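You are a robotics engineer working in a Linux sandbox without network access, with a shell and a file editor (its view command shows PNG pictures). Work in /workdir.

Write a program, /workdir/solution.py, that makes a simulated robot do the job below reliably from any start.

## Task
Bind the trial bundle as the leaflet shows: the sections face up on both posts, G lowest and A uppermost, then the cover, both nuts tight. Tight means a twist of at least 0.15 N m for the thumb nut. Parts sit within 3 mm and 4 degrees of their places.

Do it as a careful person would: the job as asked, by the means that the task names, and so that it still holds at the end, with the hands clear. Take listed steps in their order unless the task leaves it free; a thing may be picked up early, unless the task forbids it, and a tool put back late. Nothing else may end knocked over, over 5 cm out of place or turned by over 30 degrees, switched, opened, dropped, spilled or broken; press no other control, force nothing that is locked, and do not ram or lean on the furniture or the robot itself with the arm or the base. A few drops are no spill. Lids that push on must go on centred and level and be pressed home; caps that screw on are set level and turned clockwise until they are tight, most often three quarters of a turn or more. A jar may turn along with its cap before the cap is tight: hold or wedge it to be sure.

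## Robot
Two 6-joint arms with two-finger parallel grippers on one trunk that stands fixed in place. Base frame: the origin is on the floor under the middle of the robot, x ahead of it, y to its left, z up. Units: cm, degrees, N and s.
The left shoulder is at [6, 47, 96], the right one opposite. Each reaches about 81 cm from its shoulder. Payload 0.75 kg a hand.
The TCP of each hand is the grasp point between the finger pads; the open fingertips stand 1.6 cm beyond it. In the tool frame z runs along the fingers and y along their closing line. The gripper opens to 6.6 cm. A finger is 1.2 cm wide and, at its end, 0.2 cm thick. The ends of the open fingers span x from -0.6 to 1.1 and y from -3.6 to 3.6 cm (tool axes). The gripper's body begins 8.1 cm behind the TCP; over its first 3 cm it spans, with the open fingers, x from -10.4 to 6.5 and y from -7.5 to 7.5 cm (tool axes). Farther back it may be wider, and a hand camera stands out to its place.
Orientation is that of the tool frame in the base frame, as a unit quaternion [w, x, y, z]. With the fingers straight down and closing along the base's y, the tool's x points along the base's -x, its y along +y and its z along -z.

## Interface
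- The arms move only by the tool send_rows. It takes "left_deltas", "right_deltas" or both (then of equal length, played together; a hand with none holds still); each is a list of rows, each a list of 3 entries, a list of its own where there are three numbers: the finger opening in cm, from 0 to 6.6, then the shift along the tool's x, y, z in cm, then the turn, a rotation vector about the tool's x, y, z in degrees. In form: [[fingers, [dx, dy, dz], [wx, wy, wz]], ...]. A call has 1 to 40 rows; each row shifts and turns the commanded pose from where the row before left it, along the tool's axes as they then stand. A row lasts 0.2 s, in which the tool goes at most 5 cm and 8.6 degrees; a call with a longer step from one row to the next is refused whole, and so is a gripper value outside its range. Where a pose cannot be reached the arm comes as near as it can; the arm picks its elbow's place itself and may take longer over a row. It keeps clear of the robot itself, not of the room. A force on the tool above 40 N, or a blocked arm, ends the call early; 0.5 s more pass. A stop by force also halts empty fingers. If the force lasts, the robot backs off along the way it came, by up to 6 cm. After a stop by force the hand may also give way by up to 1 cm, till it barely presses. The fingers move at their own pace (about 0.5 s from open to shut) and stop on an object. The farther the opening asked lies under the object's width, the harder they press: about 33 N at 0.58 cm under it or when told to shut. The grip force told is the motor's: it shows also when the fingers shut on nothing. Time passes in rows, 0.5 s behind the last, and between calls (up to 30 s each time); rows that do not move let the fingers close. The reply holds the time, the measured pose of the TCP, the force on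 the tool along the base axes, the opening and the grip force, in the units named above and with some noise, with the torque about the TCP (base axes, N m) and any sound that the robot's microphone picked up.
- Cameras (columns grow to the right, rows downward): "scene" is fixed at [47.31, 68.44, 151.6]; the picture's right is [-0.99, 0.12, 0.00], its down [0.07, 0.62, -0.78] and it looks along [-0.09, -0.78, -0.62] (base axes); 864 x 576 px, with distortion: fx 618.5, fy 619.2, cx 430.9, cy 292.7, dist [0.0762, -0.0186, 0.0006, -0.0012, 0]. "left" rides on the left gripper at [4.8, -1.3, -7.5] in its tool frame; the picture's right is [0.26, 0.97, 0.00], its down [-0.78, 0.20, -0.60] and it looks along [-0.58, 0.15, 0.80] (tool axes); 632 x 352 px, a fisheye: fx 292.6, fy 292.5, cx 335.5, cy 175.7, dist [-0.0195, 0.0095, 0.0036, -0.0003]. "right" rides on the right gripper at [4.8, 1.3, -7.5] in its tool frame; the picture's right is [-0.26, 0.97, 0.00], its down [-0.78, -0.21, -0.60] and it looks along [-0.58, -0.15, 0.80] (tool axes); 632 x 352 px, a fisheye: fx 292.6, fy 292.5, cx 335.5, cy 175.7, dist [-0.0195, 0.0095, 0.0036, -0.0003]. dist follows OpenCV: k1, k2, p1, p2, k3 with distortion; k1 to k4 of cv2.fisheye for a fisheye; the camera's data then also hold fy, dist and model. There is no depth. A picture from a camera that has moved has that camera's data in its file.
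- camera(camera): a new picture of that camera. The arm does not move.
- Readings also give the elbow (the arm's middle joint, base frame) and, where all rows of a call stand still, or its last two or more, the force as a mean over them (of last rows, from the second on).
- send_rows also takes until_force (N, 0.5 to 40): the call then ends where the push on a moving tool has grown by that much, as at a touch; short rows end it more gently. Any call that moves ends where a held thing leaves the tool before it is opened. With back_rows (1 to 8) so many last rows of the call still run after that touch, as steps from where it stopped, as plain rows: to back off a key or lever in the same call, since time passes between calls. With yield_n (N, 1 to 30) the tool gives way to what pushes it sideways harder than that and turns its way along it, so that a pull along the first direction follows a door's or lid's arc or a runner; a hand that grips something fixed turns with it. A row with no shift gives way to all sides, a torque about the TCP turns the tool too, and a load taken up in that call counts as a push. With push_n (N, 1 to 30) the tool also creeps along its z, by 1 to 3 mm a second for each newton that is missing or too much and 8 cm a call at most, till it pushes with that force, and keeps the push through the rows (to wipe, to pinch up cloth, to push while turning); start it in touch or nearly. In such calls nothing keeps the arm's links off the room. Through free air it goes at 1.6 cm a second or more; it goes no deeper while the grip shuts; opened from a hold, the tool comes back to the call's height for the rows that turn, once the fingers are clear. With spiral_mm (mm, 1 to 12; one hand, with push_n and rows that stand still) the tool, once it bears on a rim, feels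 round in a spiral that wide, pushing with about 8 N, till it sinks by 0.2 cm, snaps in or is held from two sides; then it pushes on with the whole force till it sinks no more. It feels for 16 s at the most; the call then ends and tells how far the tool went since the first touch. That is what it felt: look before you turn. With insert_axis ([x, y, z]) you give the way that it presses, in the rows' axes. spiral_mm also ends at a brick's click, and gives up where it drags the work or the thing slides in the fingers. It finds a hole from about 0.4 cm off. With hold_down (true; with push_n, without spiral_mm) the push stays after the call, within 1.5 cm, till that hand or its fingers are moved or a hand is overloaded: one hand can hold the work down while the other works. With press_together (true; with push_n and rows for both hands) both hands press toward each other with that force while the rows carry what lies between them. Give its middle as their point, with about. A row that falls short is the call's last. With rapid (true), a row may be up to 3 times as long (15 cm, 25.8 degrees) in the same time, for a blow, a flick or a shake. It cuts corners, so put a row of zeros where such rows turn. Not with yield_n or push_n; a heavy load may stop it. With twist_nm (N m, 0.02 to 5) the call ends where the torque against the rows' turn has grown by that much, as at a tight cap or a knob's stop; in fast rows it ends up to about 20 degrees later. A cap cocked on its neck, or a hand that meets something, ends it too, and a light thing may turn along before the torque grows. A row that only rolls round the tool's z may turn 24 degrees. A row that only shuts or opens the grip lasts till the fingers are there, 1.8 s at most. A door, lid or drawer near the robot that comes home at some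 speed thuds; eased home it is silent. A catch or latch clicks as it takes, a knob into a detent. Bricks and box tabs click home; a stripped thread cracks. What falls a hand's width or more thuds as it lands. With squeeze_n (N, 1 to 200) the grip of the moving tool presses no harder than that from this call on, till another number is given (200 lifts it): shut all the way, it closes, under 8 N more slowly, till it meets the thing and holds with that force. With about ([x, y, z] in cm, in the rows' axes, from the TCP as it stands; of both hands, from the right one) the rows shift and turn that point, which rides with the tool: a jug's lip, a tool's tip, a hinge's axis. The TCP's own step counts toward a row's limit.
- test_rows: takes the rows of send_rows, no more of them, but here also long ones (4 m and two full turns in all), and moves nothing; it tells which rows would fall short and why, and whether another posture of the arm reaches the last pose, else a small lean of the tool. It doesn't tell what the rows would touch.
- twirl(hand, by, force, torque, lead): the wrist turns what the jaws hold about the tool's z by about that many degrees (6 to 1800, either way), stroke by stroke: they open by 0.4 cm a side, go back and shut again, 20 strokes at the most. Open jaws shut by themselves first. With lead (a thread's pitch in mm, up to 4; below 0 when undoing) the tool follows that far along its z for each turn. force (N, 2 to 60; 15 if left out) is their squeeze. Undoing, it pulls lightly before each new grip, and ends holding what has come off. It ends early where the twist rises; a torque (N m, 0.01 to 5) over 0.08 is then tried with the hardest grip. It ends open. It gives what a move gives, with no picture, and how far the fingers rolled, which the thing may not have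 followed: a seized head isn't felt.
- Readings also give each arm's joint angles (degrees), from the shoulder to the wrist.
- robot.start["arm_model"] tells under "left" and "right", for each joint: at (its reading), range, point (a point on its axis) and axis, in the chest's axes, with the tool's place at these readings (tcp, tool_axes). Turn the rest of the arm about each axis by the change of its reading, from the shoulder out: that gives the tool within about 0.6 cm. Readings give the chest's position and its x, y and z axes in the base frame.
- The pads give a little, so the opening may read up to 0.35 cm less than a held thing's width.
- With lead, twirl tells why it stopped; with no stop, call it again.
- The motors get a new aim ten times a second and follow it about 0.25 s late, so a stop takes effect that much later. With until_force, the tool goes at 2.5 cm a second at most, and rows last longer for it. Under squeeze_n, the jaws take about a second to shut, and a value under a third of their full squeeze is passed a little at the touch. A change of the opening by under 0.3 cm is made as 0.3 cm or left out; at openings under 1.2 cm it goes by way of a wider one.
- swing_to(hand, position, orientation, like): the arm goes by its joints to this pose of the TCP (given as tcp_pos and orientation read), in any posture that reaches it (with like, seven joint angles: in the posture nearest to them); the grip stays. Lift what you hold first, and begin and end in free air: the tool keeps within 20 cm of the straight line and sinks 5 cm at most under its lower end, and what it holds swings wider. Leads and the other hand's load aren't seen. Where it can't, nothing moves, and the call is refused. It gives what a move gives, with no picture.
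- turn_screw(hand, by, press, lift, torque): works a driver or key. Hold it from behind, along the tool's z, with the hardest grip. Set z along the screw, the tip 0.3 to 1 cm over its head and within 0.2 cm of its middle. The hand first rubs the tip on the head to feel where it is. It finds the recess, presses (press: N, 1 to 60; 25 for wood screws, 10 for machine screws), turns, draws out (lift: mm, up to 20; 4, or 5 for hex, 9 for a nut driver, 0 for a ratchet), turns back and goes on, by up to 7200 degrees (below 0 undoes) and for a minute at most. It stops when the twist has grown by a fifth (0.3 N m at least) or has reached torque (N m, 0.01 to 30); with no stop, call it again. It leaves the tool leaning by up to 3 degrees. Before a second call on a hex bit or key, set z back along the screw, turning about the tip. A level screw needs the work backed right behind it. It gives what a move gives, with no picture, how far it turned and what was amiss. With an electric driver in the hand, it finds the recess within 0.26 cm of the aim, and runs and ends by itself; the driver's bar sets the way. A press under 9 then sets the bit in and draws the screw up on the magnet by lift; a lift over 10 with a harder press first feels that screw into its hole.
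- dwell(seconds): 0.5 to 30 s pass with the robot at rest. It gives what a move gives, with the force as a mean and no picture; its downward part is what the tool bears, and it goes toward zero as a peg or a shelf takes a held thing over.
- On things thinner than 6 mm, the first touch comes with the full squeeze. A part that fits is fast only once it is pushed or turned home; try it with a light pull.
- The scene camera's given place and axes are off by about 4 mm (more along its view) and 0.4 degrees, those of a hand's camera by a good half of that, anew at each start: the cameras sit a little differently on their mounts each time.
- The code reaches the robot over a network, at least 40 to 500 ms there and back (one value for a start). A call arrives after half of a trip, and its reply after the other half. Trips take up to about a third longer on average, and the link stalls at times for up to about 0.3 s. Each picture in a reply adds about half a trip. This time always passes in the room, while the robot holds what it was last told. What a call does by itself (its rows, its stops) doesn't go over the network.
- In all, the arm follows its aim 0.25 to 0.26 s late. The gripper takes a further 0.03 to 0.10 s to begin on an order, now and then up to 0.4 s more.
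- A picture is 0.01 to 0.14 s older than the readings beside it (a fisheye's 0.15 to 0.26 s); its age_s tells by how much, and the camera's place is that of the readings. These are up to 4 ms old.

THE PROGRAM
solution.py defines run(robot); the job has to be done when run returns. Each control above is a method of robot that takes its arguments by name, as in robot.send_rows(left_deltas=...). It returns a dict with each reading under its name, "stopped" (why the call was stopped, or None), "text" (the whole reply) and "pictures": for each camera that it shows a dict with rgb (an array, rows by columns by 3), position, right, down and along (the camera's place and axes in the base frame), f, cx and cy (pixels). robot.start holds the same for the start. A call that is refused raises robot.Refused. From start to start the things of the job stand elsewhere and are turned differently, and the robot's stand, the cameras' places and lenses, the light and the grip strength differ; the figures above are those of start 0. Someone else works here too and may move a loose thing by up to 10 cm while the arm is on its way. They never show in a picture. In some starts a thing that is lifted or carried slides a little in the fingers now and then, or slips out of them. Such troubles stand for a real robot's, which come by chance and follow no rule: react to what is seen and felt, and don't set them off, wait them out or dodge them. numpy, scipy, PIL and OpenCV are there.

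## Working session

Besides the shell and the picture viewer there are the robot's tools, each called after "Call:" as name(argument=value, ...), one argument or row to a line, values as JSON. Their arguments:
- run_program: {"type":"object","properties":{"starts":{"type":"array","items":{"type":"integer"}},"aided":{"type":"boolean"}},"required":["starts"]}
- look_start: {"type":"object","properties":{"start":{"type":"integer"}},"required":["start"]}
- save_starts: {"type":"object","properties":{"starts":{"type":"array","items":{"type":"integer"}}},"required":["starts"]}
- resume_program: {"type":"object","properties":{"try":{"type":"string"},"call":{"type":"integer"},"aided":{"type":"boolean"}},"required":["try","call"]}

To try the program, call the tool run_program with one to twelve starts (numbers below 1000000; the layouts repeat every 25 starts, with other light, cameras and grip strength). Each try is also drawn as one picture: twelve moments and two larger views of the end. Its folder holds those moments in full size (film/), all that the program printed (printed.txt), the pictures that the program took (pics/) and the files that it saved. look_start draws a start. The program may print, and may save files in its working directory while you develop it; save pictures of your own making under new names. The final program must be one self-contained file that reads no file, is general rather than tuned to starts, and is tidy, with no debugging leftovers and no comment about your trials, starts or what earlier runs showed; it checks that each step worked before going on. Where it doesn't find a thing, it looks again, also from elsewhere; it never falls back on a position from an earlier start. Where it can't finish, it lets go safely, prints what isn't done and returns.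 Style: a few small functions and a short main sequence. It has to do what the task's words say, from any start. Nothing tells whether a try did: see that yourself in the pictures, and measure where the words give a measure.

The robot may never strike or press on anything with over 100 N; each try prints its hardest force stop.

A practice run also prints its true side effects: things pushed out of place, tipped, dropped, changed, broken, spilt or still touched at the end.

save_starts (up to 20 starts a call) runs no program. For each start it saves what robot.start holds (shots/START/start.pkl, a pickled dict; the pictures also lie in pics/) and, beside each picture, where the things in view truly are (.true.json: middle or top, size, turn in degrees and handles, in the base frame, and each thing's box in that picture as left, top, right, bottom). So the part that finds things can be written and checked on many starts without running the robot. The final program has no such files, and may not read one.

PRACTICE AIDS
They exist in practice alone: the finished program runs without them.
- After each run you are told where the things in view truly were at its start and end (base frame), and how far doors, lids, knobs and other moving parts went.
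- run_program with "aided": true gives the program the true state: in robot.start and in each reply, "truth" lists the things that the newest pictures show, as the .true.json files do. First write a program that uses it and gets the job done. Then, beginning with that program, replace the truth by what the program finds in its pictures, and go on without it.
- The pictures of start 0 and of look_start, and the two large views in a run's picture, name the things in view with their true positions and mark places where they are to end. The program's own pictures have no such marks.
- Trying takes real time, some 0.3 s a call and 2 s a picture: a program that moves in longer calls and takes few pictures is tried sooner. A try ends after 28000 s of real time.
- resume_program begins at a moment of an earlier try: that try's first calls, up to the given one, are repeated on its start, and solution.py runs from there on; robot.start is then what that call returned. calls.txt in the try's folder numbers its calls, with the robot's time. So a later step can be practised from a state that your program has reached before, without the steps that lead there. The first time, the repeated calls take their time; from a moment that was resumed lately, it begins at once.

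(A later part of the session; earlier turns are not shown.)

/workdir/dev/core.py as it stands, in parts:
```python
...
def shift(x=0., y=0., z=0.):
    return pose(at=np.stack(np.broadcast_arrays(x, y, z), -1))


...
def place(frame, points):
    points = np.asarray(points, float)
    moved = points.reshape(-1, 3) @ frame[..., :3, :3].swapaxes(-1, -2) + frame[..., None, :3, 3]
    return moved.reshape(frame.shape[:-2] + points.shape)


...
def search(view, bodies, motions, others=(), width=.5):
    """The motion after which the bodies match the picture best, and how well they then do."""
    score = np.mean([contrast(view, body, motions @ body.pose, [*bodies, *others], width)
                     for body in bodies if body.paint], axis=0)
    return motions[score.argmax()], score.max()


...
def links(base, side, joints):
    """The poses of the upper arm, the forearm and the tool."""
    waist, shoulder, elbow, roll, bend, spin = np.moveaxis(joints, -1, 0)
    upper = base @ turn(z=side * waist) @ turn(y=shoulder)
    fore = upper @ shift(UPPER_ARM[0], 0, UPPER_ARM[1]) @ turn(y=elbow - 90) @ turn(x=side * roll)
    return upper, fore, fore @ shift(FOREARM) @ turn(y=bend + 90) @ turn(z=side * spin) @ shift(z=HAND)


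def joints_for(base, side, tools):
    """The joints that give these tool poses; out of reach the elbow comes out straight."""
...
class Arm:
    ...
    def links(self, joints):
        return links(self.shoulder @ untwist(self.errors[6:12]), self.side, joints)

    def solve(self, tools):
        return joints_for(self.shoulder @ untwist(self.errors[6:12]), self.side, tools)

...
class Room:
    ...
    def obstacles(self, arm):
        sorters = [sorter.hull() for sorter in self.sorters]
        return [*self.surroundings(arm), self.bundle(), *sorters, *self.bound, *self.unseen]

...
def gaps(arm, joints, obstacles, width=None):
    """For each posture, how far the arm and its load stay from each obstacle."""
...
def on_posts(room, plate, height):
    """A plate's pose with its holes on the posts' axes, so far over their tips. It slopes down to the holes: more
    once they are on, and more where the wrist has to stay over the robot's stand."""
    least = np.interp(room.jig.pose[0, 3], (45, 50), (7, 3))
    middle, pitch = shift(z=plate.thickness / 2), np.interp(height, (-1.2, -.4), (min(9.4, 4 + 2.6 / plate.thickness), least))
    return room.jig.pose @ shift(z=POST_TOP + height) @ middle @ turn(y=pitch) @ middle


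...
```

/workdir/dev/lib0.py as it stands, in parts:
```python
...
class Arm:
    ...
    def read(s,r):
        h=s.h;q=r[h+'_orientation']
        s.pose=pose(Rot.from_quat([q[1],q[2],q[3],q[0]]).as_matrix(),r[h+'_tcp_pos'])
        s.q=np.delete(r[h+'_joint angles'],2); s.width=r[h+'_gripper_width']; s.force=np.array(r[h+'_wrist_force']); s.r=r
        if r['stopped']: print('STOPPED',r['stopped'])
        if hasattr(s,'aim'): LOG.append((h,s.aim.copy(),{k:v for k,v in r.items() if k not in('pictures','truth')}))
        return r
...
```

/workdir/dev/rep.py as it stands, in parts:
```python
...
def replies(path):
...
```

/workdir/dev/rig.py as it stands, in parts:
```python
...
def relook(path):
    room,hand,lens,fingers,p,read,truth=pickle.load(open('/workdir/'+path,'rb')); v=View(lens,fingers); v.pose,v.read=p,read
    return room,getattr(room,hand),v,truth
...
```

View /workdir/runs/028_start0/film.png

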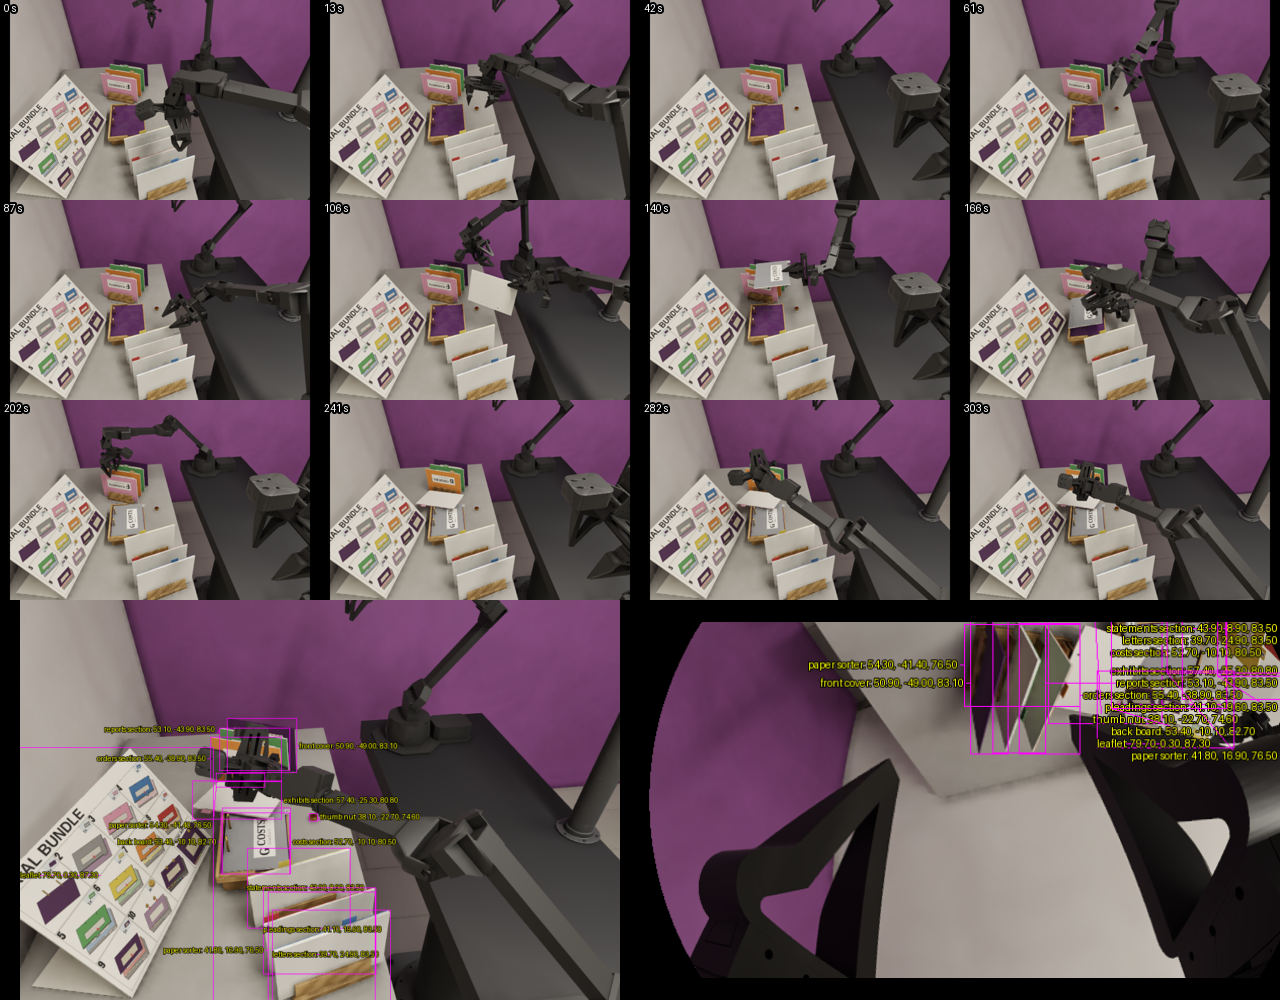

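```bash
cd /workdir && cat > dev/slips.py <<'EOF'
import re,sys,glob,ast
for d in sorted(sum((glob.glob(f'runs/{a}_start*') for a in sys.argv[1:]),[])):
    try: T=open(d+'/replies.txt').read().split('\n#')
    except: continue
    L=open(d+'/log.txt').read() if glob.glob(d+'/log.txt') else ''
    for i,t in enumerate(T):
        if 'held thing left' in t:
            n=t.split()[0]; print(d[5:],t.split('\n')[0][:110], re.search(r'stopped in row \d+',t).group(0), re.search(r'clock: [\d.]+',t).group(0), [l for l in t.split('\n') if 'heard' in l or 'sound' in l])
            for u in T[i-3:i]: print('      ',u.split('\n')[0][:100],re.search(r'clock: [\d.]+',u).group(0) if 'clock' in u else '', re.findall(r'_gripper_width: ([\d.]+)',u))
            m=re.search(rf'STOP {n} .*?(\[\(.*\])',L)
            if m: print('     ',[x for x in ast.literal_eval(m.group(1)) if x[2] not in(0,90) or (x[2]==90 and x[1][2] not in(83.5,83.1))and x[0][:4] not in('leaf',)])
EOF
python dev/slips.py 026 028 | cut -c1-260
```

```text
026_start14 128 send<follow<glide send_rows {'left_deltas': 5} stopped in row 5 clock: 280.9 []
       125 send<follow<settle send_rows {'left_deltas': 3} clock: 275.5 ['3.37', '2.57']
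       126 send<follow<settle send_rows {'left_deltas': 5} clock: 277.4 ['3.37', '2.57']
       127 send<grip<clasp send_rows {'left_deltas': 2, 'squeeze_n': 200} clock: 278.6 ['0.59', '2.57']
028_start0 107 send<follow<glide send_rows {'right_deltas': 8} stopped in row 8 clock: 214.7 []
       104 send<follow<settle send_rows {'right_deltas': 5} clock: 209.2 ['6.57', '3.35']
       105 send<grip<clasp send_rows {'right_deltas': 2, 'squeeze_n': 200} clock: 210.2 ['6.57', '0.48']
       106 send<follow<glide send_rows {'right_deltas': 5} clock: 211.8 ['6.57', '0.48']
      [('exhibits ', [57.4, -25.3, 80.8], 172)]
028_start17 441 send<follow<travel send_rows {'right_deltas': 20} stopped in row 4 clock: 934.0 []
       438 send<follow<settle send_rows {'right_deltas': 4} clock: 928.9 ['6.59', '3.44']
       439 send<grip<pick_nut send_rows {'right_deltas': 2, 'squeeze_n': 200} clock: 930.1 ['6.59', '2.04']
       440 send<follow<glide send_rows {'right_deltas': 4} clock: 931.6 ['6.59', '2.04']
      []
028_start17 773 send<follow<travel send_rows {'right_deltas': 25} stopped in row 21 clock: 1736.5 []
       770 send<follow<settle send_rows {'right_deltas': 6} clock: 1728.6 ['6.59', '3.51']
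       771 send<grip<pick_nut send_rows {'right_deltas': 2, 'squeeze_n': 200} clock: 1729.7 ['6.59', '2.07']
       772 send<follow<glide send_rows {'right_deltas': 4} clock: 1731.3 ['6.59', '2.11']
      [('costs sec', [44.3, -18.2, 81.3], 4), ('exhibits ', [44.3, -18.2, 81.8], 4), ('letters s', [44.3, -18.2, 82.3], 4), ('reports s', [44.2, -18.2, 83.0], 4), ('statement', [44.2, -18.2, 83.6], 4), ('orders se', [44.1, -18.2, 84.2], 4), ('pleadings', [44.1
028_start20 262 send<follow<glide send_rows {'left_deltas': 5} stopped in row 5 clock: 480.3 []
       259 send<follow<settle send_rows {'left_deltas': 3} clock: 475.3 ['3.4', '2.64']
       260 send<follow<settle send_rows {'left_deltas': 6} clock: 477.1 ['3.4', '2.64']
       261 send<grip<clasp send_rows {'left_deltas': 2, 'squeeze_n': 200} clock: 478.1 ['0.64', '2.64']
      []
028_start23 417 send<follow<glide send_rows {'right_deltas': 5} stopped in row 5 clock: 835.6 []
       414 send<follow<settle send_rows {'right_deltas': 2} clock: 830.5 ['6.6', '3.4']
       415 send<follow<settle send_rows {'right_deltas': 6} clock: 832.4 ['6.6', '3.4']
       416 send<grip<clasp send_rows {'right_deltas': 2, 'squeeze_n': 200} clock: 833.5 ['6.6', '0.17']
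      [('front cov', [50.1, -55.2, 83.1], 92)]
028_start6 206 send<follow<glide send_rows {'right_deltas': 5} stopped in row 3 clock: 413.5 []
       203 look<look<look_again camera {'camera': 'left'}  []
       204 send<grip<thread send_rows {'right_deltas': 2, 'squeeze_n': 200} clock: 408.4 ['6.6', '2.61']
       205 send<follow<glide send_rows {'right_deltas': 13} clock: 411.7 ['6.6', '2.74']
      [('letters s', [48.0, -25.1, 83.2], 11)]
```

```bash
cd /workdir && f(){ grep -v '^  File\|^    \|Traceback\|^$\|^core' runs/028_start$1/log.txt | cut -c1-150; }; f 1 | sed -n '/== D/,$p' | head -48; echo ----; f 1 | grep lies
```

```text
== D at call 210 cpu 27
215 hover section C right [62 62 86 93] [ 0.09 -0.04 -0.08 -0.4   0.12 -0.18]
229 held section C [213 220] [-0.1   0.86 -0.05  1.27  0.27  1.3 ]
229 holes [-1.84  0.72  2.07 -1.96  0.72  2.23] true [-1.81  0.72  2.29] yaw 1 tilt 3
239 holes [ 0.02 -0.19  0.57  0.07 -0.19  0.55] true [ 0.09 -0.1   0.69] yaw 0 tilt 3
245 holes [-0.    0.03  0.39  0.    0.03  0.4 ] true [0.09 0.   0.59] yaw 0 tilt 3
248 holes [-0.01 -0.11 -1.25  0.05 -0.11 -1.31] true [-0.05  0.   -1.09] yaw 0 tilt 7
253 lies [105 265] [-0.05 -0.24  0.69 -0.42 -0.68 -0.18] true [ 0.05 -0.1  -2.89] yaw 0 tilt 7
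  STOP 256 send_rows stopped in row 11 (right hand): the force on the tool changed by as much as was asked; the commanded pose now lies on the row's l
260 lies [249 267] [ 0.1  -0.12 -0.05 -0.14 -0.21 -0.09] true [-0.   -0.1  -2.95] yaw 0 tilt 0
== C at call 260 cpu 30
265 hover section B right [ 80 116 144 146] [ 0.08  0.03 -0.03  0.03  0.07  0.22]
282 held section B [204 224] [-0.38  1.04 -0.12  1.06  0.23  0.26]
282 holes [-1.65  1.48  2.55 -1.77  1.48  2.71] true [-1.61  1.42  2.76] yaw 1 tilt 2
292 holes [ 0.13  0.29  0.84 -0.01  0.29  0.88] true [0.09 0.22 1.06] yaw 1 tilt 2
302 holes [-0.06  0.34  0.7  -0.17  0.34  0.71] true [-0.11  0.32  0.84] yaw 1 tilt 3
312 holes [0.19 0.78 0.96 0.02 0.78 1.  ] true [0.19 0.62 1.16] yaw 1 tilt 2
315 holes [ 0.18  0.94 -0.11 -0.02  0.94 -0.04] true [0.13 0.72 0.04] yaw 1 tilt 8
325 holes [ 0.07  0.74  0.68 -0.05  0.74  0.78] true [0.09 0.62 0.84] yaw 1 tilt 3
335 holes [ 0.02  0.29  0.51 -0.02  0.29  0.48] true [0.09 0.2  0.64] yaw 0 tilt 3
345 holes [ 0.02  0.93  0.76 -0.16  0.93  0.74] true [-0.01  0.82  0.84] yaw 1 tilt 3
348 holes [ 0.11  0.86 -0.07 -0.1   0.86 -0.04] true [ 0.13  0.74 -0.06] yaw 2 tilt 8
358 holes [ 0.17  1.    0.56 -0.05  1.    0.58] true [0.18 0.94 0.62] yaw 2 tilt 4
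368 holes [ 0.03  0.59  0.63 -0.13  0.59  0.62] true [0.09 0.42 0.74] yaw 1 tilt 3
378 holes [ 0.13  0.59  0.68 -0.    0.59  0.67] true [0.19 0.42 0.74] yaw 1 tilt 3
381 holes [-0.08  0.32 -0.44 -0.06  0.32 -0.36] true [ 0.02  0.1  -0.38] yaw 0 tilt 9
387 holes [-0.21  0.18  0.44 -0.22  0.18  0.51] true [ 0.09 -0.1   0.44] yaw 0 tilt 3
397 holes [ 0.1   0.42  0.64 -0.03  0.42  0.66] true [0.29 0.12 0.64] yaw 1 tilt 3
407 holes [-0.02  0.43  0.45 -0.15  0.43  0.43] true [0.18 0.12 0.32] yaw 1 tilt 4
410 holes [-0.18  0.49 -0.37 -0.16  0.48 -0.24] true [ 0.03  0.1  -0.36] yaw 0 tilt 8
420 holes [-0.11  0.8   0.45 -0.27  0.8   0.42] true [0.18 0.22 0.32] yaw 1 tilt 4
430 holes [0.11 0.57 0.87 0.02 0.57 0.91] true [0.49 0.02 0.64] yaw 1 tilt 3
440 holes [ 0.11  0.77  0.71 -0.09  0.76  0.7 ] true [0.49 0.12 0.54] yaw 1 tilt 3
443 holes [0.29 0.87 0.18 0.11 0.87 0.22] true [ 0.63  0.22 -0.06] yaw 1 tilt 8
453 holes [0.21 0.18 0.38 0.16 0.18 0.46] true [ 0.47 -0.3   0.3 ] yaw 0 tilt 5
463 holes [ 0.08  0.58  0.9  -0.09  0.58  0.9 ] true [0.19 0.22 0.84] yaw 1 tilt 3
473 holes [ 0.02  0.69  1.02 -0.12  0.69  1.1 ] true [0.19 0.32 0.94] yaw 1 tilt 3
476 holes [0.23 0.72 0.06 0.08 0.72 0.08] true [0.43 0.32 0.04] yaw 1 tilt 8
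  STOP 480 send_rows stopped in row 7 (right hand): the force on the tool changed by as much as was asked; the commanded pose now lies on the row's li
----
73 lies [174 270] [-0.31  0.12  0.36  0.55 -0.2   1.14] true [-0.    0.02 -5.1 ] yaw 1 tilt 0
107 lies [216 261] [-0.05  0.03 -0.05  0.11  0.43  0.22] true [ 0.  -0.1 -4.7] yaw 0 tilt 0
158 lies [258 281] [-0.07 -0.14  0.05  0.22  0.34  0.39] true [ 0.  -0.1 -4.1] yaw 0 tilt 0
210 lies [242 257] [ 0.06  0.02  0.1   0.44 -0.3   0.08] true [-0.  -0.1 -3.5] yaw 0 tilt 0
253 lies [105 265] [-0.05 -0.24  0.69 -0.42 -0.68 -0.18] true [ 0.05 -0.1  -2.89] yaw 0 tilt 7
  STOP 256 send_rows stopped in row 11 (right hand): the force on the tool changed by as much as was asked; the commanded pose now lies on the row's l
260 lies [249 267] [ 0.1  -0.12 -0.05 -0.14 -0.21 -0.09] true [-0.   -0.1  -2.95] yaw 0 tilt 0
  STOP 480 send_rows stopped in row 7 (right hand): the force on the tool changed by as much as was asked; the commanded pose now lies on the row's li
```

```bash
cd /workdir && for s in 0 1 3 6 9 11 12 14 17 18 20 23; do echo "-- $s: $(grep -c holes runs/028_start$s/log.txt) holes-looks"; grep ' lies' runs/028_start$s/log.txt | awk '{printf "%s ", $0; print ""}' | sed 's/  */ /g; s/\[ /[/g; s/ \]/]/g' | cut -c1-110 | awk '{print "   "$0}' | grep -v 'tilt 0 *$' ; grep ' lies' runs/028_start$s/log.txt | sed 's/  */ /g; s/\[ /[/g; s/ \]/]/g' | grep 'tilt 0' | awk -F'[][]' '{split($4,a," "); printf "(%s %s %s)", a[1],a[2],a[3]}'; echo; done
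```

```text
-- 0: 5 holes-looks
(-0.18 0.07 0.17)
-- 1: 44 holes-looks
   253 lies [105 265] [-0.05 -0.24 0.69 -0.42 -0.68 -0.18] true [0.05 -0.1 -2.89] yaw 0 tilt 7 
    STOP 256 send_rows stopped in row 11 (right hand): the force on the tool changed by as much as was asked; the
    STOP 480 send_rows stopped in row 7 (right hand): the force on the tool changed by as much as was asked; the 
(-0.31 0.12 0.36)(-0.05 0.03 -0.05)(-0.07 -0.14 0.05)(0.06 0.02 0.1)(0.1 -0.12 -0.05)
-- 3: 29 holes-looks
(-0.2 0.29 0.16)(-0.13 0.07 0.1)(-0.08 0.06 0.04)(-0.06 0. 0.03)(-0.14 0. 0.14)(-0.07 0.07 0.04)(-0.07 0.02 -0.03)(0.08 0.03 0.04)
-- 6: 21 holes-looks
   208 lies [92 231] [-0.06 -0.25 0.31 0.68 2.19 2.12] true [-0.03 0. -3.82] yaw 0 tilt 11 
(-0.06 0.17 0.28)(0.04 -0.1 -0.05)
-- 9: 5 holes-looks
    STOP 108 send_rows stopped in row 15 (right hand): the force on the tool changed by as much as was asked; the
(-0.37 -0.01 0.43)(-0.38 -0.02 0.44)
-- 11: 26 holes-looks
(-0.21 0.12 0.39)(-0.04 -0.08 -0.12)(-0.04 -0.11 0.05)(-0.04 -0.14 -0.06)(-0.07 -0.02 0.04)(-0.04 0.02 -0.04)(0.02 -0.11 -0.01)(0.07 -0.13 -0.05)
-- 12: 29 holes-looks
    STOP 97 send_rows stopped in row 16 (right hand): the force on the tool changed by as much as was asked; the 
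(0.02 0.27 0.1)(0.05 0.25 0.04)
-- 14: 29 holes-looks
(-0.06 0.23 0.2)(-0.04 0.08 0.06)(-0.04 0.09 0.09)(-0. -0.07 0.02)(-0.03 -0.07 0.01)(0.03 -0.03 -0.01)(0.01 0.01 -0.01)(0.06 0.06 0.03)
-- 17: 33 holes-looks
(-0.19 0.07 0.13)(-0.04 0.05 -0.09)(-0.05 0.06 0.1)(-0.03 -0.03 0.02)(-0.17 0.11 0.17)(-0.05 0. -0.01)(-0.01 -0.09 0.)(0.01 -0.07 0.)
-- 18: 33 holes-looks
   433 lies [249 293] [-0.07 -0.05 0.17 -0.15 -0.21 0.37] true [-0. 0.01 -1.31] yaw 1 tilt 1 
(-0.06 0.13 0.18)(-0.08 -0.05 -0.06)(0.14 -0.04 0.)(-0.06 -0.09 -0.01)(-0.14 -0.03 -0.)(-0.06 -0.05 -0.04)(-0.06 0.01 0.03)
-- 20: 33 holes-looks
(0.2 0.28 0.34)(0.05 0.06 0.09)(-0.03 -0.06 -0.04)(-0.01 -0.03 -0.04)(-0.03 0.07 0.2)(-0.02 0. 0.06)(-0.04 0. 0.06)
-- 23: 54 holes-looks
   393 lies [272 278] [-0.1 -0.03 0.62 -0.01 -2.56 0.09] true [-0.01 -0.1 -1.81] yaw 0 tilt 3 
    STOP 396 send_rows stopped in row 7 (right hand): the force on the tool changed by as much as was asked; the 
    STOP 640 send_rows stopped in row 7 (right hand): the force on the tool changed by as much as was asked; the 
(-0.14 -0.07 0.16)(0.03 -0.13 -0.14)(-0.07 0.06 0.08)(-0.06 -0.04 0.)(-0.04 -0.15 0.03)(-0.05 -0.03 0.)(-0.07 0.03 0.02)
```

```bash
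cd /workdir && sed -n '/^28[0-9]/,/^33[0-9]/p' runs/028_start1/quiet.txt | head -18; awk '/^#(28[3-9]|29[0-2]) /{p=1} /^#293 /{p=0} p' runs/028_start1/replies.txt | grep '^#\|right_joint\|right_wrist\|short\|right_tcp' | cut -c1-170 | head -44
```

```text
284 settle [0.17 0.28 0.89]
286 settle [0.37 0.14 0.36]
288 settle [-0.02  0.47  0.29]
290 settle [0.05 0.37 0.3 ]
294 settle [-0.05  0.48  0.3 ]
296 settle [-0.03  0.77  0.14]
298 settle [0.3  0.43 0.25]
300 settle [-0.1   0.36  0.22]
304 settle [-0.13  0.8   0.14]
306 settle [0.09 0.84 0.41]
308 settle [-0.18  0.7   0.23]
310 settle [0.08 0.78 0.52]
317 settle [ 0.01 -0.19  0.15]
319 settle [0.02 0.61 0.27]
321 settle [0.01 0.67 0.41]
323 settle [0.05 0.77 0.33]
327 settle [-0.13  0.69  0.11]
329 settle [-0.09  0.45  0.11]
#283 send<follow<settle send_rows {'right_deltas': 2}
right_tcp_pos: [42.84, -25.84, 89.5]
right_wrist_force: [-1.7, -0.7, -7.5]
right_joint angles: [51.0, 28.8, 0.0, 137.4, -128.6, 79.0, -102.1]
#284 send<follow<settle send_rows {'right_deltas': 6}
right_tcp_pos: [42.83, -25.75, 87.61]
right_wrist_force: [-1.2, -2.4, 2.7]
right_joint angles: [51.1, 33.8, 0.0, 136.2, -129.4, 82.3, -100.0]
#285 send<follow<settle send_rows {'right_deltas': 1}
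right_tcp_pos: [42.53, -25.53, 89.53]
right_wrist_force: [2.0, 2.5, -7.0]
right_joint angles: [51.6, 28.8, 0.0, 137.7, -128.7, 79.2, -102.1]
#286 send<follow<settle send_rows {'right_deltas': 6}
right_tcp_pos: [43.03, -25.84, 87.2]
right_wrist_force: [-2.2, -3.8, 3.9]
right_joint angles: [50.7, 34.3, 0.0, 135.9, -129.5, 81.7, -100.1]
#287 send<follow<settle send_rows {'right_deltas': 2}
right_tcp_pos: [42.64, -25.47, 89.62]
right_wrist_force: [2.2, 2.5, -8.3]
right_joint angles: [51.4, 28.4, 0.0, 137.5, -129.0, 78.7, -102.5]
#288 send<follow<settle send_rows {'right_deltas': 6}
right_tcp_pos: [42.66, -25.65, 87.17]
right_wrist_force: [-1.3, -2.6, 3.8]
right_joint angles: [51.3, 34.1, 0.0, 136.4, -129.5, 81.8, -99.9]
#289 send<follow<settle send_rows {'right_deltas': 1}
right_tcp_pos: [42.54, -25.58, 89.6]
right_wrist_force: [2.8, 3.7, -7.3]
right_joint angles: [51.3, 28.2, 0.0, 138.0, -129.3, 78.6, -102.4]
#290 send<follow<settle send_rows {'right_deltas': 6}
right_tcp_pos: [42.73, -25.76, 87.16]
right_wrist_force: [-2.7, -2.9, 2.6]
right_joint angles: [51.0, 34.2, 0.0, 136.5, -129.9, 82.0, -99.4]
#291 look<look<look_again dwell {'seconds': 0.5}
right_tcp_pos: [42.73, -25.76, 87.15]
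right_wrist_force: [-1.5, -3.1, 4.4]
right_joint angles: [51.0, 34.3, 0.0, 136.5, -129.9, 82.0, -99.4]
#292 look<look<look_again camera {'camera': 'left'}
```

```bash
cd /workdir && ls runs/028_start1 | grep fit | sed -n '18,30p' | tr '\n' ' '; cat dev/lk.py
```

```text
fit092_register.jpg fit095_see_held.jpg fit099_see_held.jpg fit102_see_held.jpg fit107_lies_flat.jpg fit112_fit_sorter.jpg fit126_see_held.jpg fit141_register.jpg fit144_see_held.jpg fit150_see_held.jpg fit153_see_held.jpg fit158_lies_flat.jpg fit163_fit_sorter.jpg """python lk.py out cols scale run n n n... : raw looks with the model overlaid"""
from rig import *
def show(run,n,scale):
    room,arm,v,truth=relook(f'runs/{run}/look{int(n):03d}.pkl')
    im=overlay(v,[room.stack[-1],room.posts,*filter(None,[arm.held])],[room.jig],scale=scale)
    cv2.putText(im,f'{run} {n}',(5,18),0,0.55,(0,255,255),1); return im
if __name__=='__main__':
    mont([show(sys.argv[4],n,float(sys.argv[3])) for n in sys.argv[5:]],'/workdir/view/'+sys.argv[1],int(sys.argv[2]))
```

```bash
cd /workdir && awk '/^#290 /{p=1} /^#291 /{p=0} p' runs/028_start1/replies.txt | head -4 | cut -c1-400; cd dev; cat > t11.py <<'EOF'
from rig import *
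for n in (239,245,292,302,312,325):
    room,arm,v,truth=relook(f'runs/028_start1/look{n}.pkl'); a=room.right
    goal=a.solve(on_posts(room,a.held,.5)@inv(a.in_hand))
    print(n,'goal',goal,'\n   diff',a.joints-goal,'aimj-read',joints_for(a.shoulder,1,a.aim)-joints_for(a.shoulder,1,a.told),'\n   lag',a.lag-LAG, 'way',a.solve(shift(z=-1)@a.links(goal)[2])-goal, 'wrist',place(a.told,[0,0,-20]), 'aim',place(a.aim,[0,0,-20]),place(a.aim,[0,0,-16]),'gaps',gaps(a,a.joints,room.obstacles(a))[0])
EOF
python t11.py | tr -s ' ' | sed 's/\[ /[/g'
```

```text
#290 send<follow<settle send_rows {'right_deltas': 6}
clock: 616.4
left_tcp_pos: [39.56, -10.8, 96.68]
left_orientation: [-0.003, 0.133, 0.925, -0.355]
239 goal [47.47 33.49 139.58 -141.09 82.22 84.95] 
 diff [0. 0.15 -0.25 0.37 0.01 -0.12] aimj-read [-0.6 -0.69 -0.26 -0.91 0.58 0.27] 
 lag [[0.43 0. -0.49 0.66 -0.14 0.23]
 [0.13 0.54 0.16 0. -0.28 -0.1 ]] way [-0. 2.36 -0.68 -0.13 1.31 1.07] wrist [23.08 -28.6 87.86] aim [23.43 -28.61 88.18] [27.39 -28.02 88.12] gaps [5.88 2.4 7.77 28.78 16.51 4.54 0.96 7.94 10.33]
245 goal [47.49 33.66 139.41 -141.09 82.21 85.03] 
 diff [-0.1 -0.13 -0.03 -0.14 -0.42 -0.16] aimj-read [-0.56 -0.48 -0.4 -0.55 1.03 0.37] 
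 lag [[0.4 0. -0.39 0.4 -0.14 0.23]
 [0.13 0.38 0.16 0. -0.65 -0.19]] way [-0. 2.36 -0.68 -0.13 1.31 1.06] wrist [23.1 -28.62 87.91] aim [23.47 -28.59 88.14] [27.42 -27.99 88.08] gaps [5.86 2.44 7.84 28.81 16.39 4.5 0.92 8.01 10.4 ]
292 goal [51.75 34.4 135.99 -128.37 81.52 -98.63] 
 diff [-0.37 -0.28 0.27 -1.4 0.15 0.42] aimj-read [0.54 1.16 -0.55 0.61 0.36 0.34] 
 lag [[-0.69 0. -0.31 -1. 0.55 -0.55]
 [0.06 -1. -0.28 0.94 -0.09 -0.27]] way [-0. 2.24 -0.66 -0.17 0.99 1.25] wrist [22.75 -26.29 87.87] aim [22.62 -26.04 87.38] [26.62 -25.94 87.23] gaps [5.93 2.04 7.8 27.76 18.68 7.39 0.9 8.5 7.33]
302 goal [51.86 34.4 135.88 -128.25 81.36 -98.74] 
 diff [-0. -0.12 0.32 -0.93 0.34 0.32] aimj-read [0.33 1. -0.36 0.13 0.23 0.33] 
 lag [[-0.8 0. -0.5 -1. 0.55 -0.55]
 [0.06 -1. -0.28 0.94 0. -0.25]] way [-0. 2.24 -0.66 -0.18 0.98 1.26] wrist [22.58 -26.14 87.8 ] aim [22.49 -26.02 87.36] [26.48 -25.91 87.2 ] gaps [5.83 1.85 7.95 27.73 18.59 7.48 0.75 8.42 7.37]
312 goal [51.83 34.45 135.89 -128.36 81.44 -98.65] 
 diff [-0.08 -0.35 -0.14 -1.35 0.12 -0.08] aimj-read [0.37 1.23 -0.32 0.56 0.58 0.66] 
 lag [[-0.52 0. -0.45 -1. 0.55 -0.55]
 [0.06 -1. -0.28 0.94 -0.3 -0.5 ]] way [-0. 2.24 -0.66 -0.18 0.98 1.25] wrist [22.78 -25.97 87.92] aim [22.64 -25.87 87.38] [26.64 -25.76 87.24] gaps [6.03 2.1 7.83 27.57 18.34 7.04 0.98 8.19 7.43]
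325 goal [51.88 33.96 135.99 -127.97 80.57 -98.73] 
 diff [0.17 0.11 -0.42 -0.88 0.29 0.19] aimj-read [0.23 0.77 -0.01 0.09 0.35 0.49] 
 lag [[-0.44 0. -0.71 -1. 0.55 -0.55]
 [0.06 -0.92 -0.28 0.94 -0.1 -0.38]] way [-0. 2.24 -0.64 -0.2 0.99 1.27] wrist [22.73 -25.81 87.96] aim [22.58 -25.82 87.59] [26.58 -25.72 87.41] gaps [5.95 2.02 7.81 27.49 18.35 7.12 0.91 8.15 7.62]
```

```bash
cd /workdir && f(){ grep -v '^  File\|^    \|Traceback\|^$\|^core' runs/028_start$1/log.txt | cut -c1-130 | tr -s ' ' | sed 's/\[ /[/g; s/ \]/]/g'; }; f 12 | head -34; echo ----; f 23 | sed -n '/== A/,$p' | head -24; echo ---; f 20 | tail -8
```

```text
== survey at call 42 cpu 18
45 hover section G left [58 59 79 88 108 109 0 0] [-0.25 -0.3 -0.02 0.06 0.27 -0.06]
72 holes [-1.29 0.42 1.94 -1.44 0.42 2.02] true [-1.35 0.42 2.06] yaw 1 tilt 7
82 holes [-0.11 -0.18 0.41 -0.07 -0.18 0.39] true [-0.04 -0.2 0.58] yaw 0 tilt 6
86 holes [0.02 -0.02 0.52 0.03 -0.02 0.53] true [0.06 0. 0.68] yaw 0 tilt 6
89 holes [-0.09 0.07 -1.34 -0.1 0.07 -1.36] true [0.02 0. -1.28] yaw 0 tilt 9
94 lies [111 281] [0.02 0.27 0.1 -1.27 0.7 -1.03] true [-0.1 0. -5.1] yaw 0 tilt 0
 STOP 97 send_rows stopped in row 16 (right hand): the force on the tool changed by as much as was asked; the commanded pose now 
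101 lies [125 281] [0.05 0.25 0.04 -1.23 0.74 -1.11] true [0. 0. -5.1] yaw 0 tilt 0
== G at call 101 cpu 24
106 hover section F right [47 58 51 51 108 116 134 135] [-0.34 0.14 0.15 0.59 -0.07 0.15]
123 holes [-1.5 0.16 2.24 -1.58 0.15 2.35] true [-1.54 0.32 2.48] yaw 1 tilt 6
133 holes [-0.03 0.7 0.74 -0.19 0.7 0.75] true [-0.13 0.72 0.9] yaw 1 tilt 5
143 holes [0.03 0.54 0.9 -0.11 0.54 0.86] true [-0.03 0.62 1.1] yaw 1 tilt 5
153 holes [0.08 0.67 0.77 -0.09 0.66 0.73] true [0.06 0.62 0.78] yaw 1 tilt 6
156 holes [0.05 0.74 -0.09 -0.05 0.74 0.12] true [0.06 0.72 0.18] yaw 1 tilt 6
166 held section F [269 273] [0.74 -0.1 -0.18 0.11 0.21 0.02]
166 holes [0.73 0.38 0.57 0.61 0.38 0.58] true [0.66 0.42 0.78] yaw 1 tilt 6
176 holes [-0.04 0.61 0.82 -0.18 0.6 0.78] true [-0.03 0.72 1.1] yaw 1 tilt 5
186 held section F [268 274] [0.51 -0.11 -0. -0.02 -0.06 -0.21]
186 holes [0.61 0.4 0.76 0.5 0.4 0.79] true [0.56 0.52 0.98] yaw 1 tilt 6
189 holes [0.09 0.72 -0.1 -0.02 0.71 0.07] true [0.06 0.82 0.18] yaw 1 tilt 6
199 holes [0.18 0.53 0.69 0.05 0.53 0.7] true [0.16 0.62 0.88] yaw 1 tilt 6
209 holes [0.13 0.55 0.63 -0.01 0.55 0.67] true [0.16 0.62 0.88] yaw 1 tilt 6
219 holes [0.1 0.62 0.76 -0.03 0.62 0.75] true [0.07 0.72 1.] yaw 1 tilt 5
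222 holes [0.08 0.52 -0.24 -0.02 0.52 -0.09] true [0.05 0.62 0.06] yaw 1 tilt 7
232 held section F [273 274] [0.52 -0.02 0.06 0.02 -0.07 0.01]
232 holes [0.52 0.49 0.71 0.37 0.49 0.7] true [0.46 0.52 0.88] yaw 1 tilt 6
242 holes [0.07 0.57 0.87 -0.07 0.57 0.88] true [0.06 0.62 0.98] yaw 1 tilt 6
252 holes [-0.01 0.43 1.04 -0.13 0.42 1.02] true [-0.03 0.52 1.2] yaw 1 tilt 5
255 holes [0.04 0.59 -0.04 -0.04 0.59 0.15] true [0.06 0.5 0.28] yaw 0 tilt 6
265 holes [-0.04 0.37 0.5 -0.15 0.37 0.48] true [-0.04 0.52 0.78] yaw 1 tilt 6
275 holes [-0.01 0.39 0.57 -0.1 0.39 0.62] true [-0.04 0.52 0.88] yaw 1 tilt 6
285 holes [0.37 0.25 0.51 0.31 0.25 0.51] true [0.36 0.3 0.78] yaw 0 tilt 6
----
== A at call 400 cpu 48
405 hover cover right [109 116] [-0.05 -0.01 -0.1 -0.29 -0.21 -0.07]
 STOP 417 send_rows stopped in row 5 (right hand): the held thing left the tool; the commanded pose is now the measured one [('co
423 standing cover [38 45] [-0.59 0.98 0.34 -0.29 0.67 -4.2]
423 hover cover right [56 57] [0.11 0.02 0.28 0.21 0.45 -0.03]
438 held cover [197 260] [0.5 -0.24 -0.64 -0.36 2.03 -0.39]
438 holes [-0.93 -0.92 1.13 -0.82 -0.92 0.84] true [-0.72 -1.01 0.96] yaw -1 tilt 5
448 holes [0.03 0.65 0.73 -0.16 0.65 0.71] true [-0.01 0.72 0.78] yaw 2 tilt 2
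458 holes [0.07 0.92 0.85 -0.12 0.92 0.79] true [0.09 0.92 0.88] yaw 2 tilt 2
468 holes [0.14 0.86 0.77 -0.07 0.86 0.75] true [0.09 0.92 0.78] yaw 2 tilt 2
471 holes [0.28 0.1 -0.04 0.22 0.1 -0.04] true [0.37 0.11 0.05] yaw 1 tilt 6
481 holes [0.14 0.64 0.46 -0.01 0.64 0.53] true [0.19 0.51 0.58] yaw 1 tilt 3
491 holes [0.14 0.82 0.76 -0.07 0.82 0.75] true [0.19 0.82 0.78] yaw 2 tilt 2
501 holes [0.08 0.93 0.94 -0.12 0.92 0.89] true [0.09 0.92 0.98] yaw 2 tilt 2
504 holes [0.33 0.23 -0.01 0.22 0.23 -0.02] true [0.47 0.21 0.05] yaw 1 tilt 6
514 holes [0.13 0.92 0.56 -0.09 0.92 0.59] true [0.19 0.82 0.58] yaw 2 tilt 3
524 holes [0.17 0.87 0.91 -0.02 0.86 0.85] true [0.19 0.82 0.88] yaw 2 tilt 2
534 holes [0.19 0.91 0.81 -0.02 0.91 0.77] true [0.19 0.92 0.78] yaw 2 tilt 2
537 holes [0.36 0.41 -0.01 0.15 0.4 0.01] true [0.45 0.42 -0.06] yaw 2 tilt 7
547 holes [0.19 0.93 0.58 -0.03 0.92 0.54] true [0.19 0.92 0.58] yaw 2 tilt 3
557 holes [0.04 1.02 0.72 -0.19 1.02 0.71] true [0.09 0.92 0.78] yaw 2 tilt 2
567 holes [0.12 1.03 0.94 -0.09 1.02 0.93] true [0.19 0.92 0.98] yaw 2 tilt 2
570 holes [0.13 0.24 -0.29 0.15 0.24 -0.29] true [0.05 0.1 -0.26] yaw 0 tilt 7
580 holes [-0.06 1.02 0.84 -0.29 1.02 0.78] true [-0.01 0.72 0.68] yaw 2 tilt 3
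---
406 held section B [249 264] [-0.05 0.06 -1.28 0.1 6.78 -0.06]
406 holes [-0.17 -0.16 -0.88 -0.11 -0.16 -0.9] true [-0. -0.1 -0.77] yaw 0 tilt 14
416 holes [-0.25 0.12 0.52 -0.28 0.12 0.52] true [-0.15 0.12 0.66] yaw 1 tilt 7
422 holes [-0. -0.14 0.35 -0.01 -0.14 0.32] true [0.15 -0.08 0.46] yaw 1 tilt 7
425 held section B [254 260] [-0. -0.09 0.51 -0.48 -2.44 -0.63]
425 holes [-0.17 0.04 -1.32 -0.1 0.04 -1.32] true [-0.05 0. -1.14] yaw 0 tilt 7
430 lies [29 269] [-0.02 0. 0.06 0.1 0.24 0.1] true [-0. 0.02 -2.2] yaw 1 tilt 0
437 lies [35 269] [-0.04 0. 0.06 0.16 0.31 0.1] true [-0. 0.02 -2.2] yaw 1 tilt 0
```

```bash
cd /workdir && python - <<'EOF'
import cv2,numpy as np
fs=['runs/028_start20/fit430_lies_flat.jpg','runs/028_start12/fit094_lies_flat.jpg','runs/028_start9/fit105_lies_flat.jpg','runs/028_start1/fit253_lies_flat.jpg']
ims=[cv2.imread(f)[:380,150:850] for f in fs]
cv2.imwrite('view/lies.png',np.vstack([np.hstack(ims[:2]),np.hstack(ims[2:])]))
EOF
```

```text
(no output)
```

View /workdir/view/lies.png

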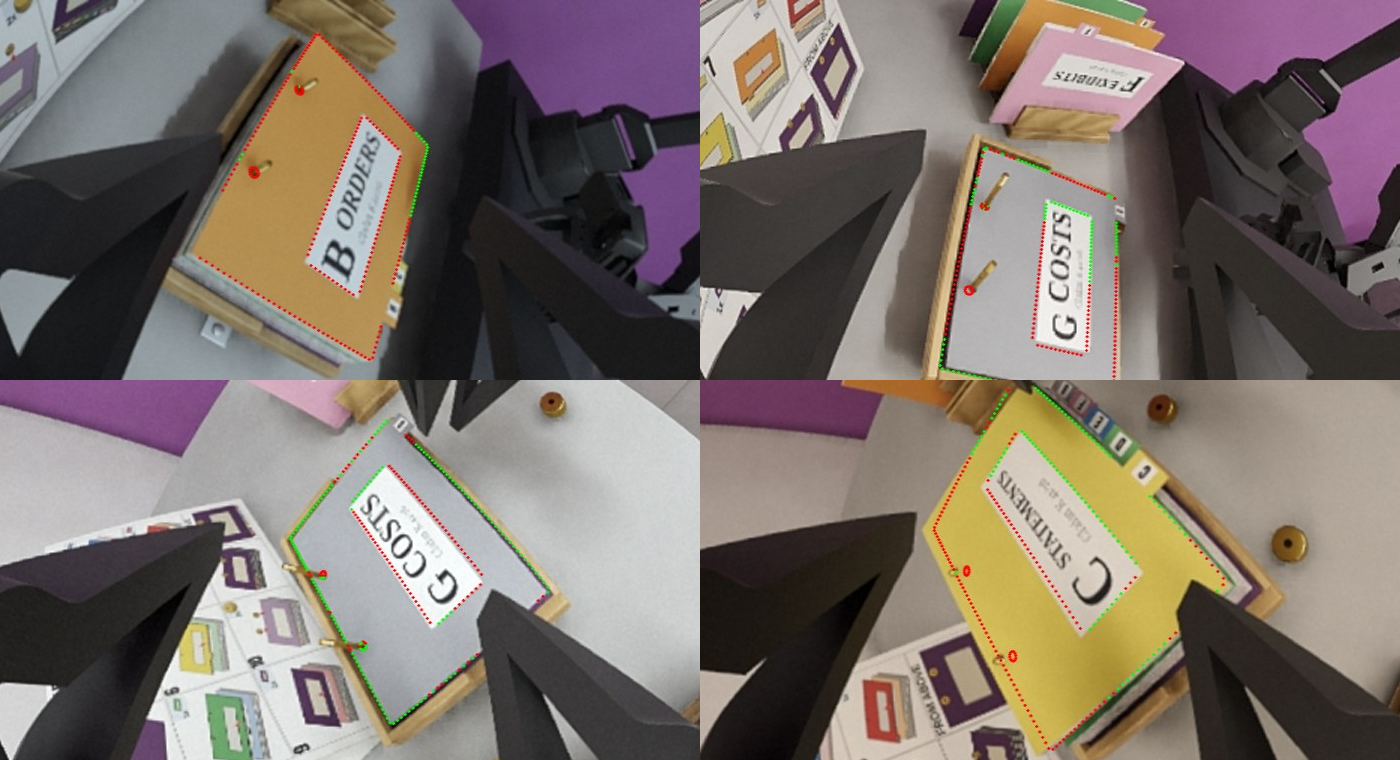

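```bash
cd /workdir && f(){ grep -v '^  File\|^    \|Traceback\|^$\|^core' runs/028_start$1/log.txt | tr -s ' ' | sed 's/\[ /[/g; s/ \]/]/g' | cut -c1-170; }; f 18 | sed -n '/== n0/,$p' | grep -v ' nut ' | head -40; echo ----; f 3 | sed -n '/== r/,$p' | grep -v ' nut ' | cut -c1-150| head -70
```

```text
== n0 at call 566 cpu 56
570 spots [] []
574 spots [] []
577 spots [0.95] [44.57 0.73 74.]
577 pinch [306.79 -18.09 20.67] 0.6440506 6.1308637111240225 [58.55 62.29 47.88 -28.32 60.55 127.17]
581 spots [0.92] [44.57 0.73 74.]
590 grip 0.0 [-0.21 -0.55 0.32 0.29 -0.19 -0.28]
592 pinch [302.02 -14.72 17.04] 0.6612015 6.520374881649817 [57.27 65.74 39.71 -22.42 67.08 124.91]
595 spots [0.92] [47.07 1.49 74.]
595 pinch [217.87 17.88 10.69] -0.30369854 19.425482834477467 [54.18 67.36 36.26 -16.73 62.68 -159.48]
599 spots [0.91] [46.82 1.74 74.]
608 grip 0.0 [0.3 0.07 -0.49 0.1 0.48 -0.26]
610 pinch [218.97 20.15 13.27] -0.30195904 18.762875622162095 [55.13 65.33 41.01 -20.77 58.84 -157.73]
613 spots [0.9] [47.57 0.74 74.]
622 grip 0.0 [0.42 0.01 -0.48 -0.2 0.61 -0.24]
624 pinch [210.5 21.68 14.89] -0.4244032 23.051840083622338 [55.44 67.57 37.06 -24.73 63. -149.]
627 spots [0.92] [47.82 0.74 74.]
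636 grip 0.0 [0.16 0.11 -0.44 -0.22 -0.14 -0.48]
638 pinch [333.79 -37.95 17.25] -0.53983307 25.437312511327054 [59.45 65.22 47.7 -45.59 56.54 114.15]
 STOP 639 send_rows stopped in row 6 (right hand): the force on the tool passed its limit at 40 N (the readings are from after the stop); the commanded pose is now the me
----
== r at call 396 cpu 46
401 spots [0.94] [31.61 -20.76 74.]
401 pinch [314.76 -8.97 -0.02] 1.9700165 0.22581712657981304 [49.65 27.77 115.49 -14.45 38.4 106.32]
405 spots [0.72] [31.36 -20.76 74.]
410 grip 2.12 [0.01 0.01 0.1 -0.1 -0.02 0.07]
415 post 7 [51 74 15 19 0 0] [-0.04 0. 0.18]
424 seat [0.01 0.02 -0.81] T[54.6, -18.9][84.8, 86.1] y141 t0
426 strokes 0 [545 250]
435 stroke 295 295:0.10/-0.1/2.18 T[54.6, -19.0][84.7, 86.0] y-156 t0
445 stroke 590 295:0.03/-0.1/2.02 T[54.6, -19.1][84.7, 86.0] y-87 t0
453 stroke 885 295:0.01/-0.1/2.16 T[54.6, -19.1][84.6, 85.9] y-22 t0
461 stroke 1180 295:0.04/-0.2/2.02 T[54.6, -19.1][84.5, 85.8] y48 t0
469 stroke 1475 295:0.06/-0.1/2.18 T[54.6, -19.0][84.5, 85.8] y113 t0
477 stroke 1770 295:0.04/-0.1/2.02 T[54.6, -19.0][84.4, 85.7] y-177 t0
492 stroke 2065 180:0.06/-0.0/2.16 195:0.08/-0.0/2.16 210:0.08/-0.0/2.16 225:0.04/-0.1/2.16 240:0.06/-0.1/2.16 255:0.04/-0.1/2.16 270:0.04/-0.1/2.16 2
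513 stroke 2260 15:0.04/-0.0/2.04 30:0.07/-0.0/2.04 45:0.12/0.0/2.04 60:0.15/0.0/2.04 75:0.16/0.1/2.04 90:0.19/0.1/2.04 105:0.22/0.1/2.04 120:0.21/0.1
== n0 at call 515 cpu 52
519 spots [] []
522 spots [] []
525 spots [0.95] [44.71 -0.33 74.]
525 pinch [260.45 -4.07 20.98] 1.1042252 5.599455053807032 [56.73 66.03 38.96 -21.94 71.51 163.38]
530 spots [0.67] [44.97 -0.08 74.]
539 grip 0.0 [0.04 -0.01 0. -0.04 0.24 -0.13]
541 pinch [263.52 -4.2 22.] 1.0001831 5.614988673963329 [56.94 64.97 41.35 -23.08 69.03 161.67]
544 spots [0.89] [47.46 -0.34 74.]
544 pinch [325.57 -49.04 22.] 0.24541044 9.90245871397532 [63.13 69.37 45.34 -57.75 67.3 132.66]
547 spots [0.75] [46.97 0.16 74.]
556 grip 0.0 [-0.09 0.36 -0.25 -0.58 0.38 0.3]
558 pinch [326.89 -50.24 21.3] 0.252887 9.816841468175216 [63.32 69.58 45.43 -58.73 67.42 132.06]
561 spots [0.89] [48.22 0.65 74.]
561 pinch [303.32 -19.77 21.76] -0.15164948 16.548849159334186 [55.86 69.57 33.79 -28.9 67.08 125.54]
564 spots [0.91] [48.72 0.4 74.]
573 grip 0.0 [-0.28 -0.24 0.48 0.44 -0.59 -0.24]
575 pinch [147.79 40.94 -18.07] -0.38848877 22.013652819987836 [59.9 68.82 41.93 -47.96 63.16 -60.76]
578 spots [0.93] [51.22 0.64 74.]
578 pinch [15.03 -40.77 -21.76] -0.7190628 32.39328029183495 [57.88 69.62 40.65 -49.16 59.06 57.11]
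 STOP 582 send_rows stopped in row 5 (right hand): the force on the tool passed its limit at 40 N (the readings are from after the stop); the commande
```

```bash
cd /workdir && f(){ grep -v '^  File\|^    \|Traceback\|^$\|^core' runs/028_start$1/log.txt | tr -s ' ' | sed 's/\[ /[/g; s/ \]/]/g' | cut -c1-150; }; f 17 | sed -n '/== r/,$p' | grep -v ' nut \|spots \[\] ' | sed -E 's/^([0-9]+ stroke [0-9]+) .* ([0-9]+:[^ ]+( SLIP)? T.*)/\1 \2/' | cut -c1-125 | head -90
```

```text
== r at call 426 cpu 45
431 spots [0.61] [28.03 -16.15 74.]
431 pinch [328.14 -10.25 -0.24] 1.6276188 0.3175950763867054 [59.32 27.89 115.15 -16.53 38.58 104.27]
436 spots [0.91 0.6] [27.78 -16.65 74. 31.04 -21.9 74.]
439 grip 2.04 [-0.09 0.19 -0.01 0.06 -0.06 -0.46]
 STOP 441 send_rows stopped in row 4 (right hand): the held thing left the tool; the commanded pose is now the measured one [
445 spots [0.36] [31.29 -21.65 74.]
445 pinch [348.04 -17.43 0.02] 1.7433968 0.5228658991380629 [52.89 23.28 126.77 -36.4 27.03 97.1]
449 spots [0.83] [31.54 -22.4 74.]
454 grip 2.04 [-0.1 0.1 -0.17 -0.02 -0.32 0.41]
459 post 1 [64 90 26 29 0 0] [0.05 -0.13 0.09]
470 seat [-0.06 -0.03 -0.77] T[49.7, -24.0][84.8, 86.1] y7 t0
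472 strokes 0 [550 255]
481 stroke 295 295:0.02/0.1/2.15 T[49.7, -24.0][85.5, 86.8] y72 t0
491 stroke 590 295:0.04/0.0/2.04 T[49.6, -24.0][84.8, 86.1] y142 t0
499 stroke 885 295:0.05/0.0/2.18 T[49.6, -24.0][84.7, 86.0] y-153 t0
507 stroke 1180 295:0.05/0.0/2.04 T[49.6, -24.0][84.7, 86.0] y-83 t0
515 stroke 1475 295:0.03/0.1/2.18 T[49.6, -23.9][84.7, 86.0] y-18 t1
523 stroke 1770 295:0.02/-0.0/2.04 T[49.6, -24.0][84.5, 85.9] y52 t0
538 stroke 2065 180:-0.01/0.1/2.18 195:0.06/0.1/2.18 210:0.04/0.2/2.18 225:0.03/0.1/2.18 240:0.05/0.1/2.18 255:0.03/0.2/2.18 
564 stroke 2360 15:0.08/-0.0/2.04 30:0.00/-0.0/2.04 45:-0.02/-0.1/2.04 60:0.04/-0.0/2.04 75:0.04/-0.0/2.04 90:0.07/-0.1/2.04 
583 stroke 2555 15:0.11/-0.0/2.18 30:0.08/-0.0/2.18 45:0.13/-0.0/2.18 60:0.14/-0.0/2.18 75:0.17/-0.0/2.18 90:0.15/-0.0/2.18 1
== n0 at call 585 cpu 54
598 spots [0.77] [26.77 0.6 74.]
598 pinch [42.14 0.07 0.] 1.6854458 0.14810772731574418 [66.42 46.54 76.29 0.07 57.23 24.24]
602 spots [0.94] [26.52 0.6 74.]
607 grip 2.15 [-0.05 -0.05 -0.05 0.23 0.21 -0.06]
612 post 1 [58 65 16 19 0 0] [-0.04 0.15 0.03]
623 seat [0.11 0.01 -0.61] T[49.7, -16.0][85.0, 86.3] y-23 t0
625 strokes 0 [555 260]
636 stroke 295 295:0.02/0.1/2.04 T[49.6, -16.1][84.8, 86.1] y57 t0
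644 stroke 590 295:0.02/0.0/2.18 T[49.6, -16.1][84.7, 86.0] y122 t0
652 stroke 885 295:0.03/0.0/2.04 T[49.6, -16.1][84.6, 85.9] y-168 t0
660 stroke 1180 295:0.06/-0.0/2.18 T[49.6, -16.1][84.7, 86.0] y-104 t1
668 stroke 1475 295:0.05/0.0/2.04 T[49.6, -16.1][84.6, 85.9] y-34 t1
676 stroke 1770 295:0.02/0.1/2.07 T[49.6, -16.1][84.4, 85.7] y25 t0
691 stroke 2065 180:0.07/0.1/2.04 195:0.01/0.0/2.04 210:0.04/0.1/2.04 225:0.07/0.2/2.04 240:0.06/0.1/2.04 255:0.03/0.2/2.04 2
712 spots [0.57] [49.53 -13.63 84.2]
712 pinch [140.44 -0.02 0.] 2.9457169 0.09042811656137799 [36.65 43.54 60.73 0.06 75.76 -103.81]
723 spots [0.57] [49.53 -13.88 84.2]
723 pinch [140.44 -0.02 0.] 3.0013351 0.09044357475669595 [36.15 43.16 61.33 0.08 75.57 -104.33]
734 spots [0.57] [49.53 -13.88 84.2]
734 pinch [140.44 -0.02 0.] 2.9600296 0.09505560574641869 [35.88 43.59 60.71 0.14 75.81 -104.62]
746 spots [0.56] [49.53 -13.88 84.2]
746 pinch [140.44 -0.02 0.] 2.9572067 0.09828186194710056 [35.57 43.81 60.65 0.27 75.81 -104.97]
758 spots [0.56] [49.53 -13.88 84.2]
758 pinch [140.44 -0.02 0.] 2.9577713 0.10278211472522009 [35.31 44.21 60.26 0.42 75.99 -105.28]
762 spots [0.78] [49.78 -15.38 84.2]
771 grip 2.07 [0.35 -0.04 -0.33 -0.59 0.22 0.25]
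 STOP 773 send_rows stopped in row 21 (right hand): the held thing left the tool; the commanded pose is now the measured one 
800 spots [0.38] [36.04 -18.64 84.2]
```

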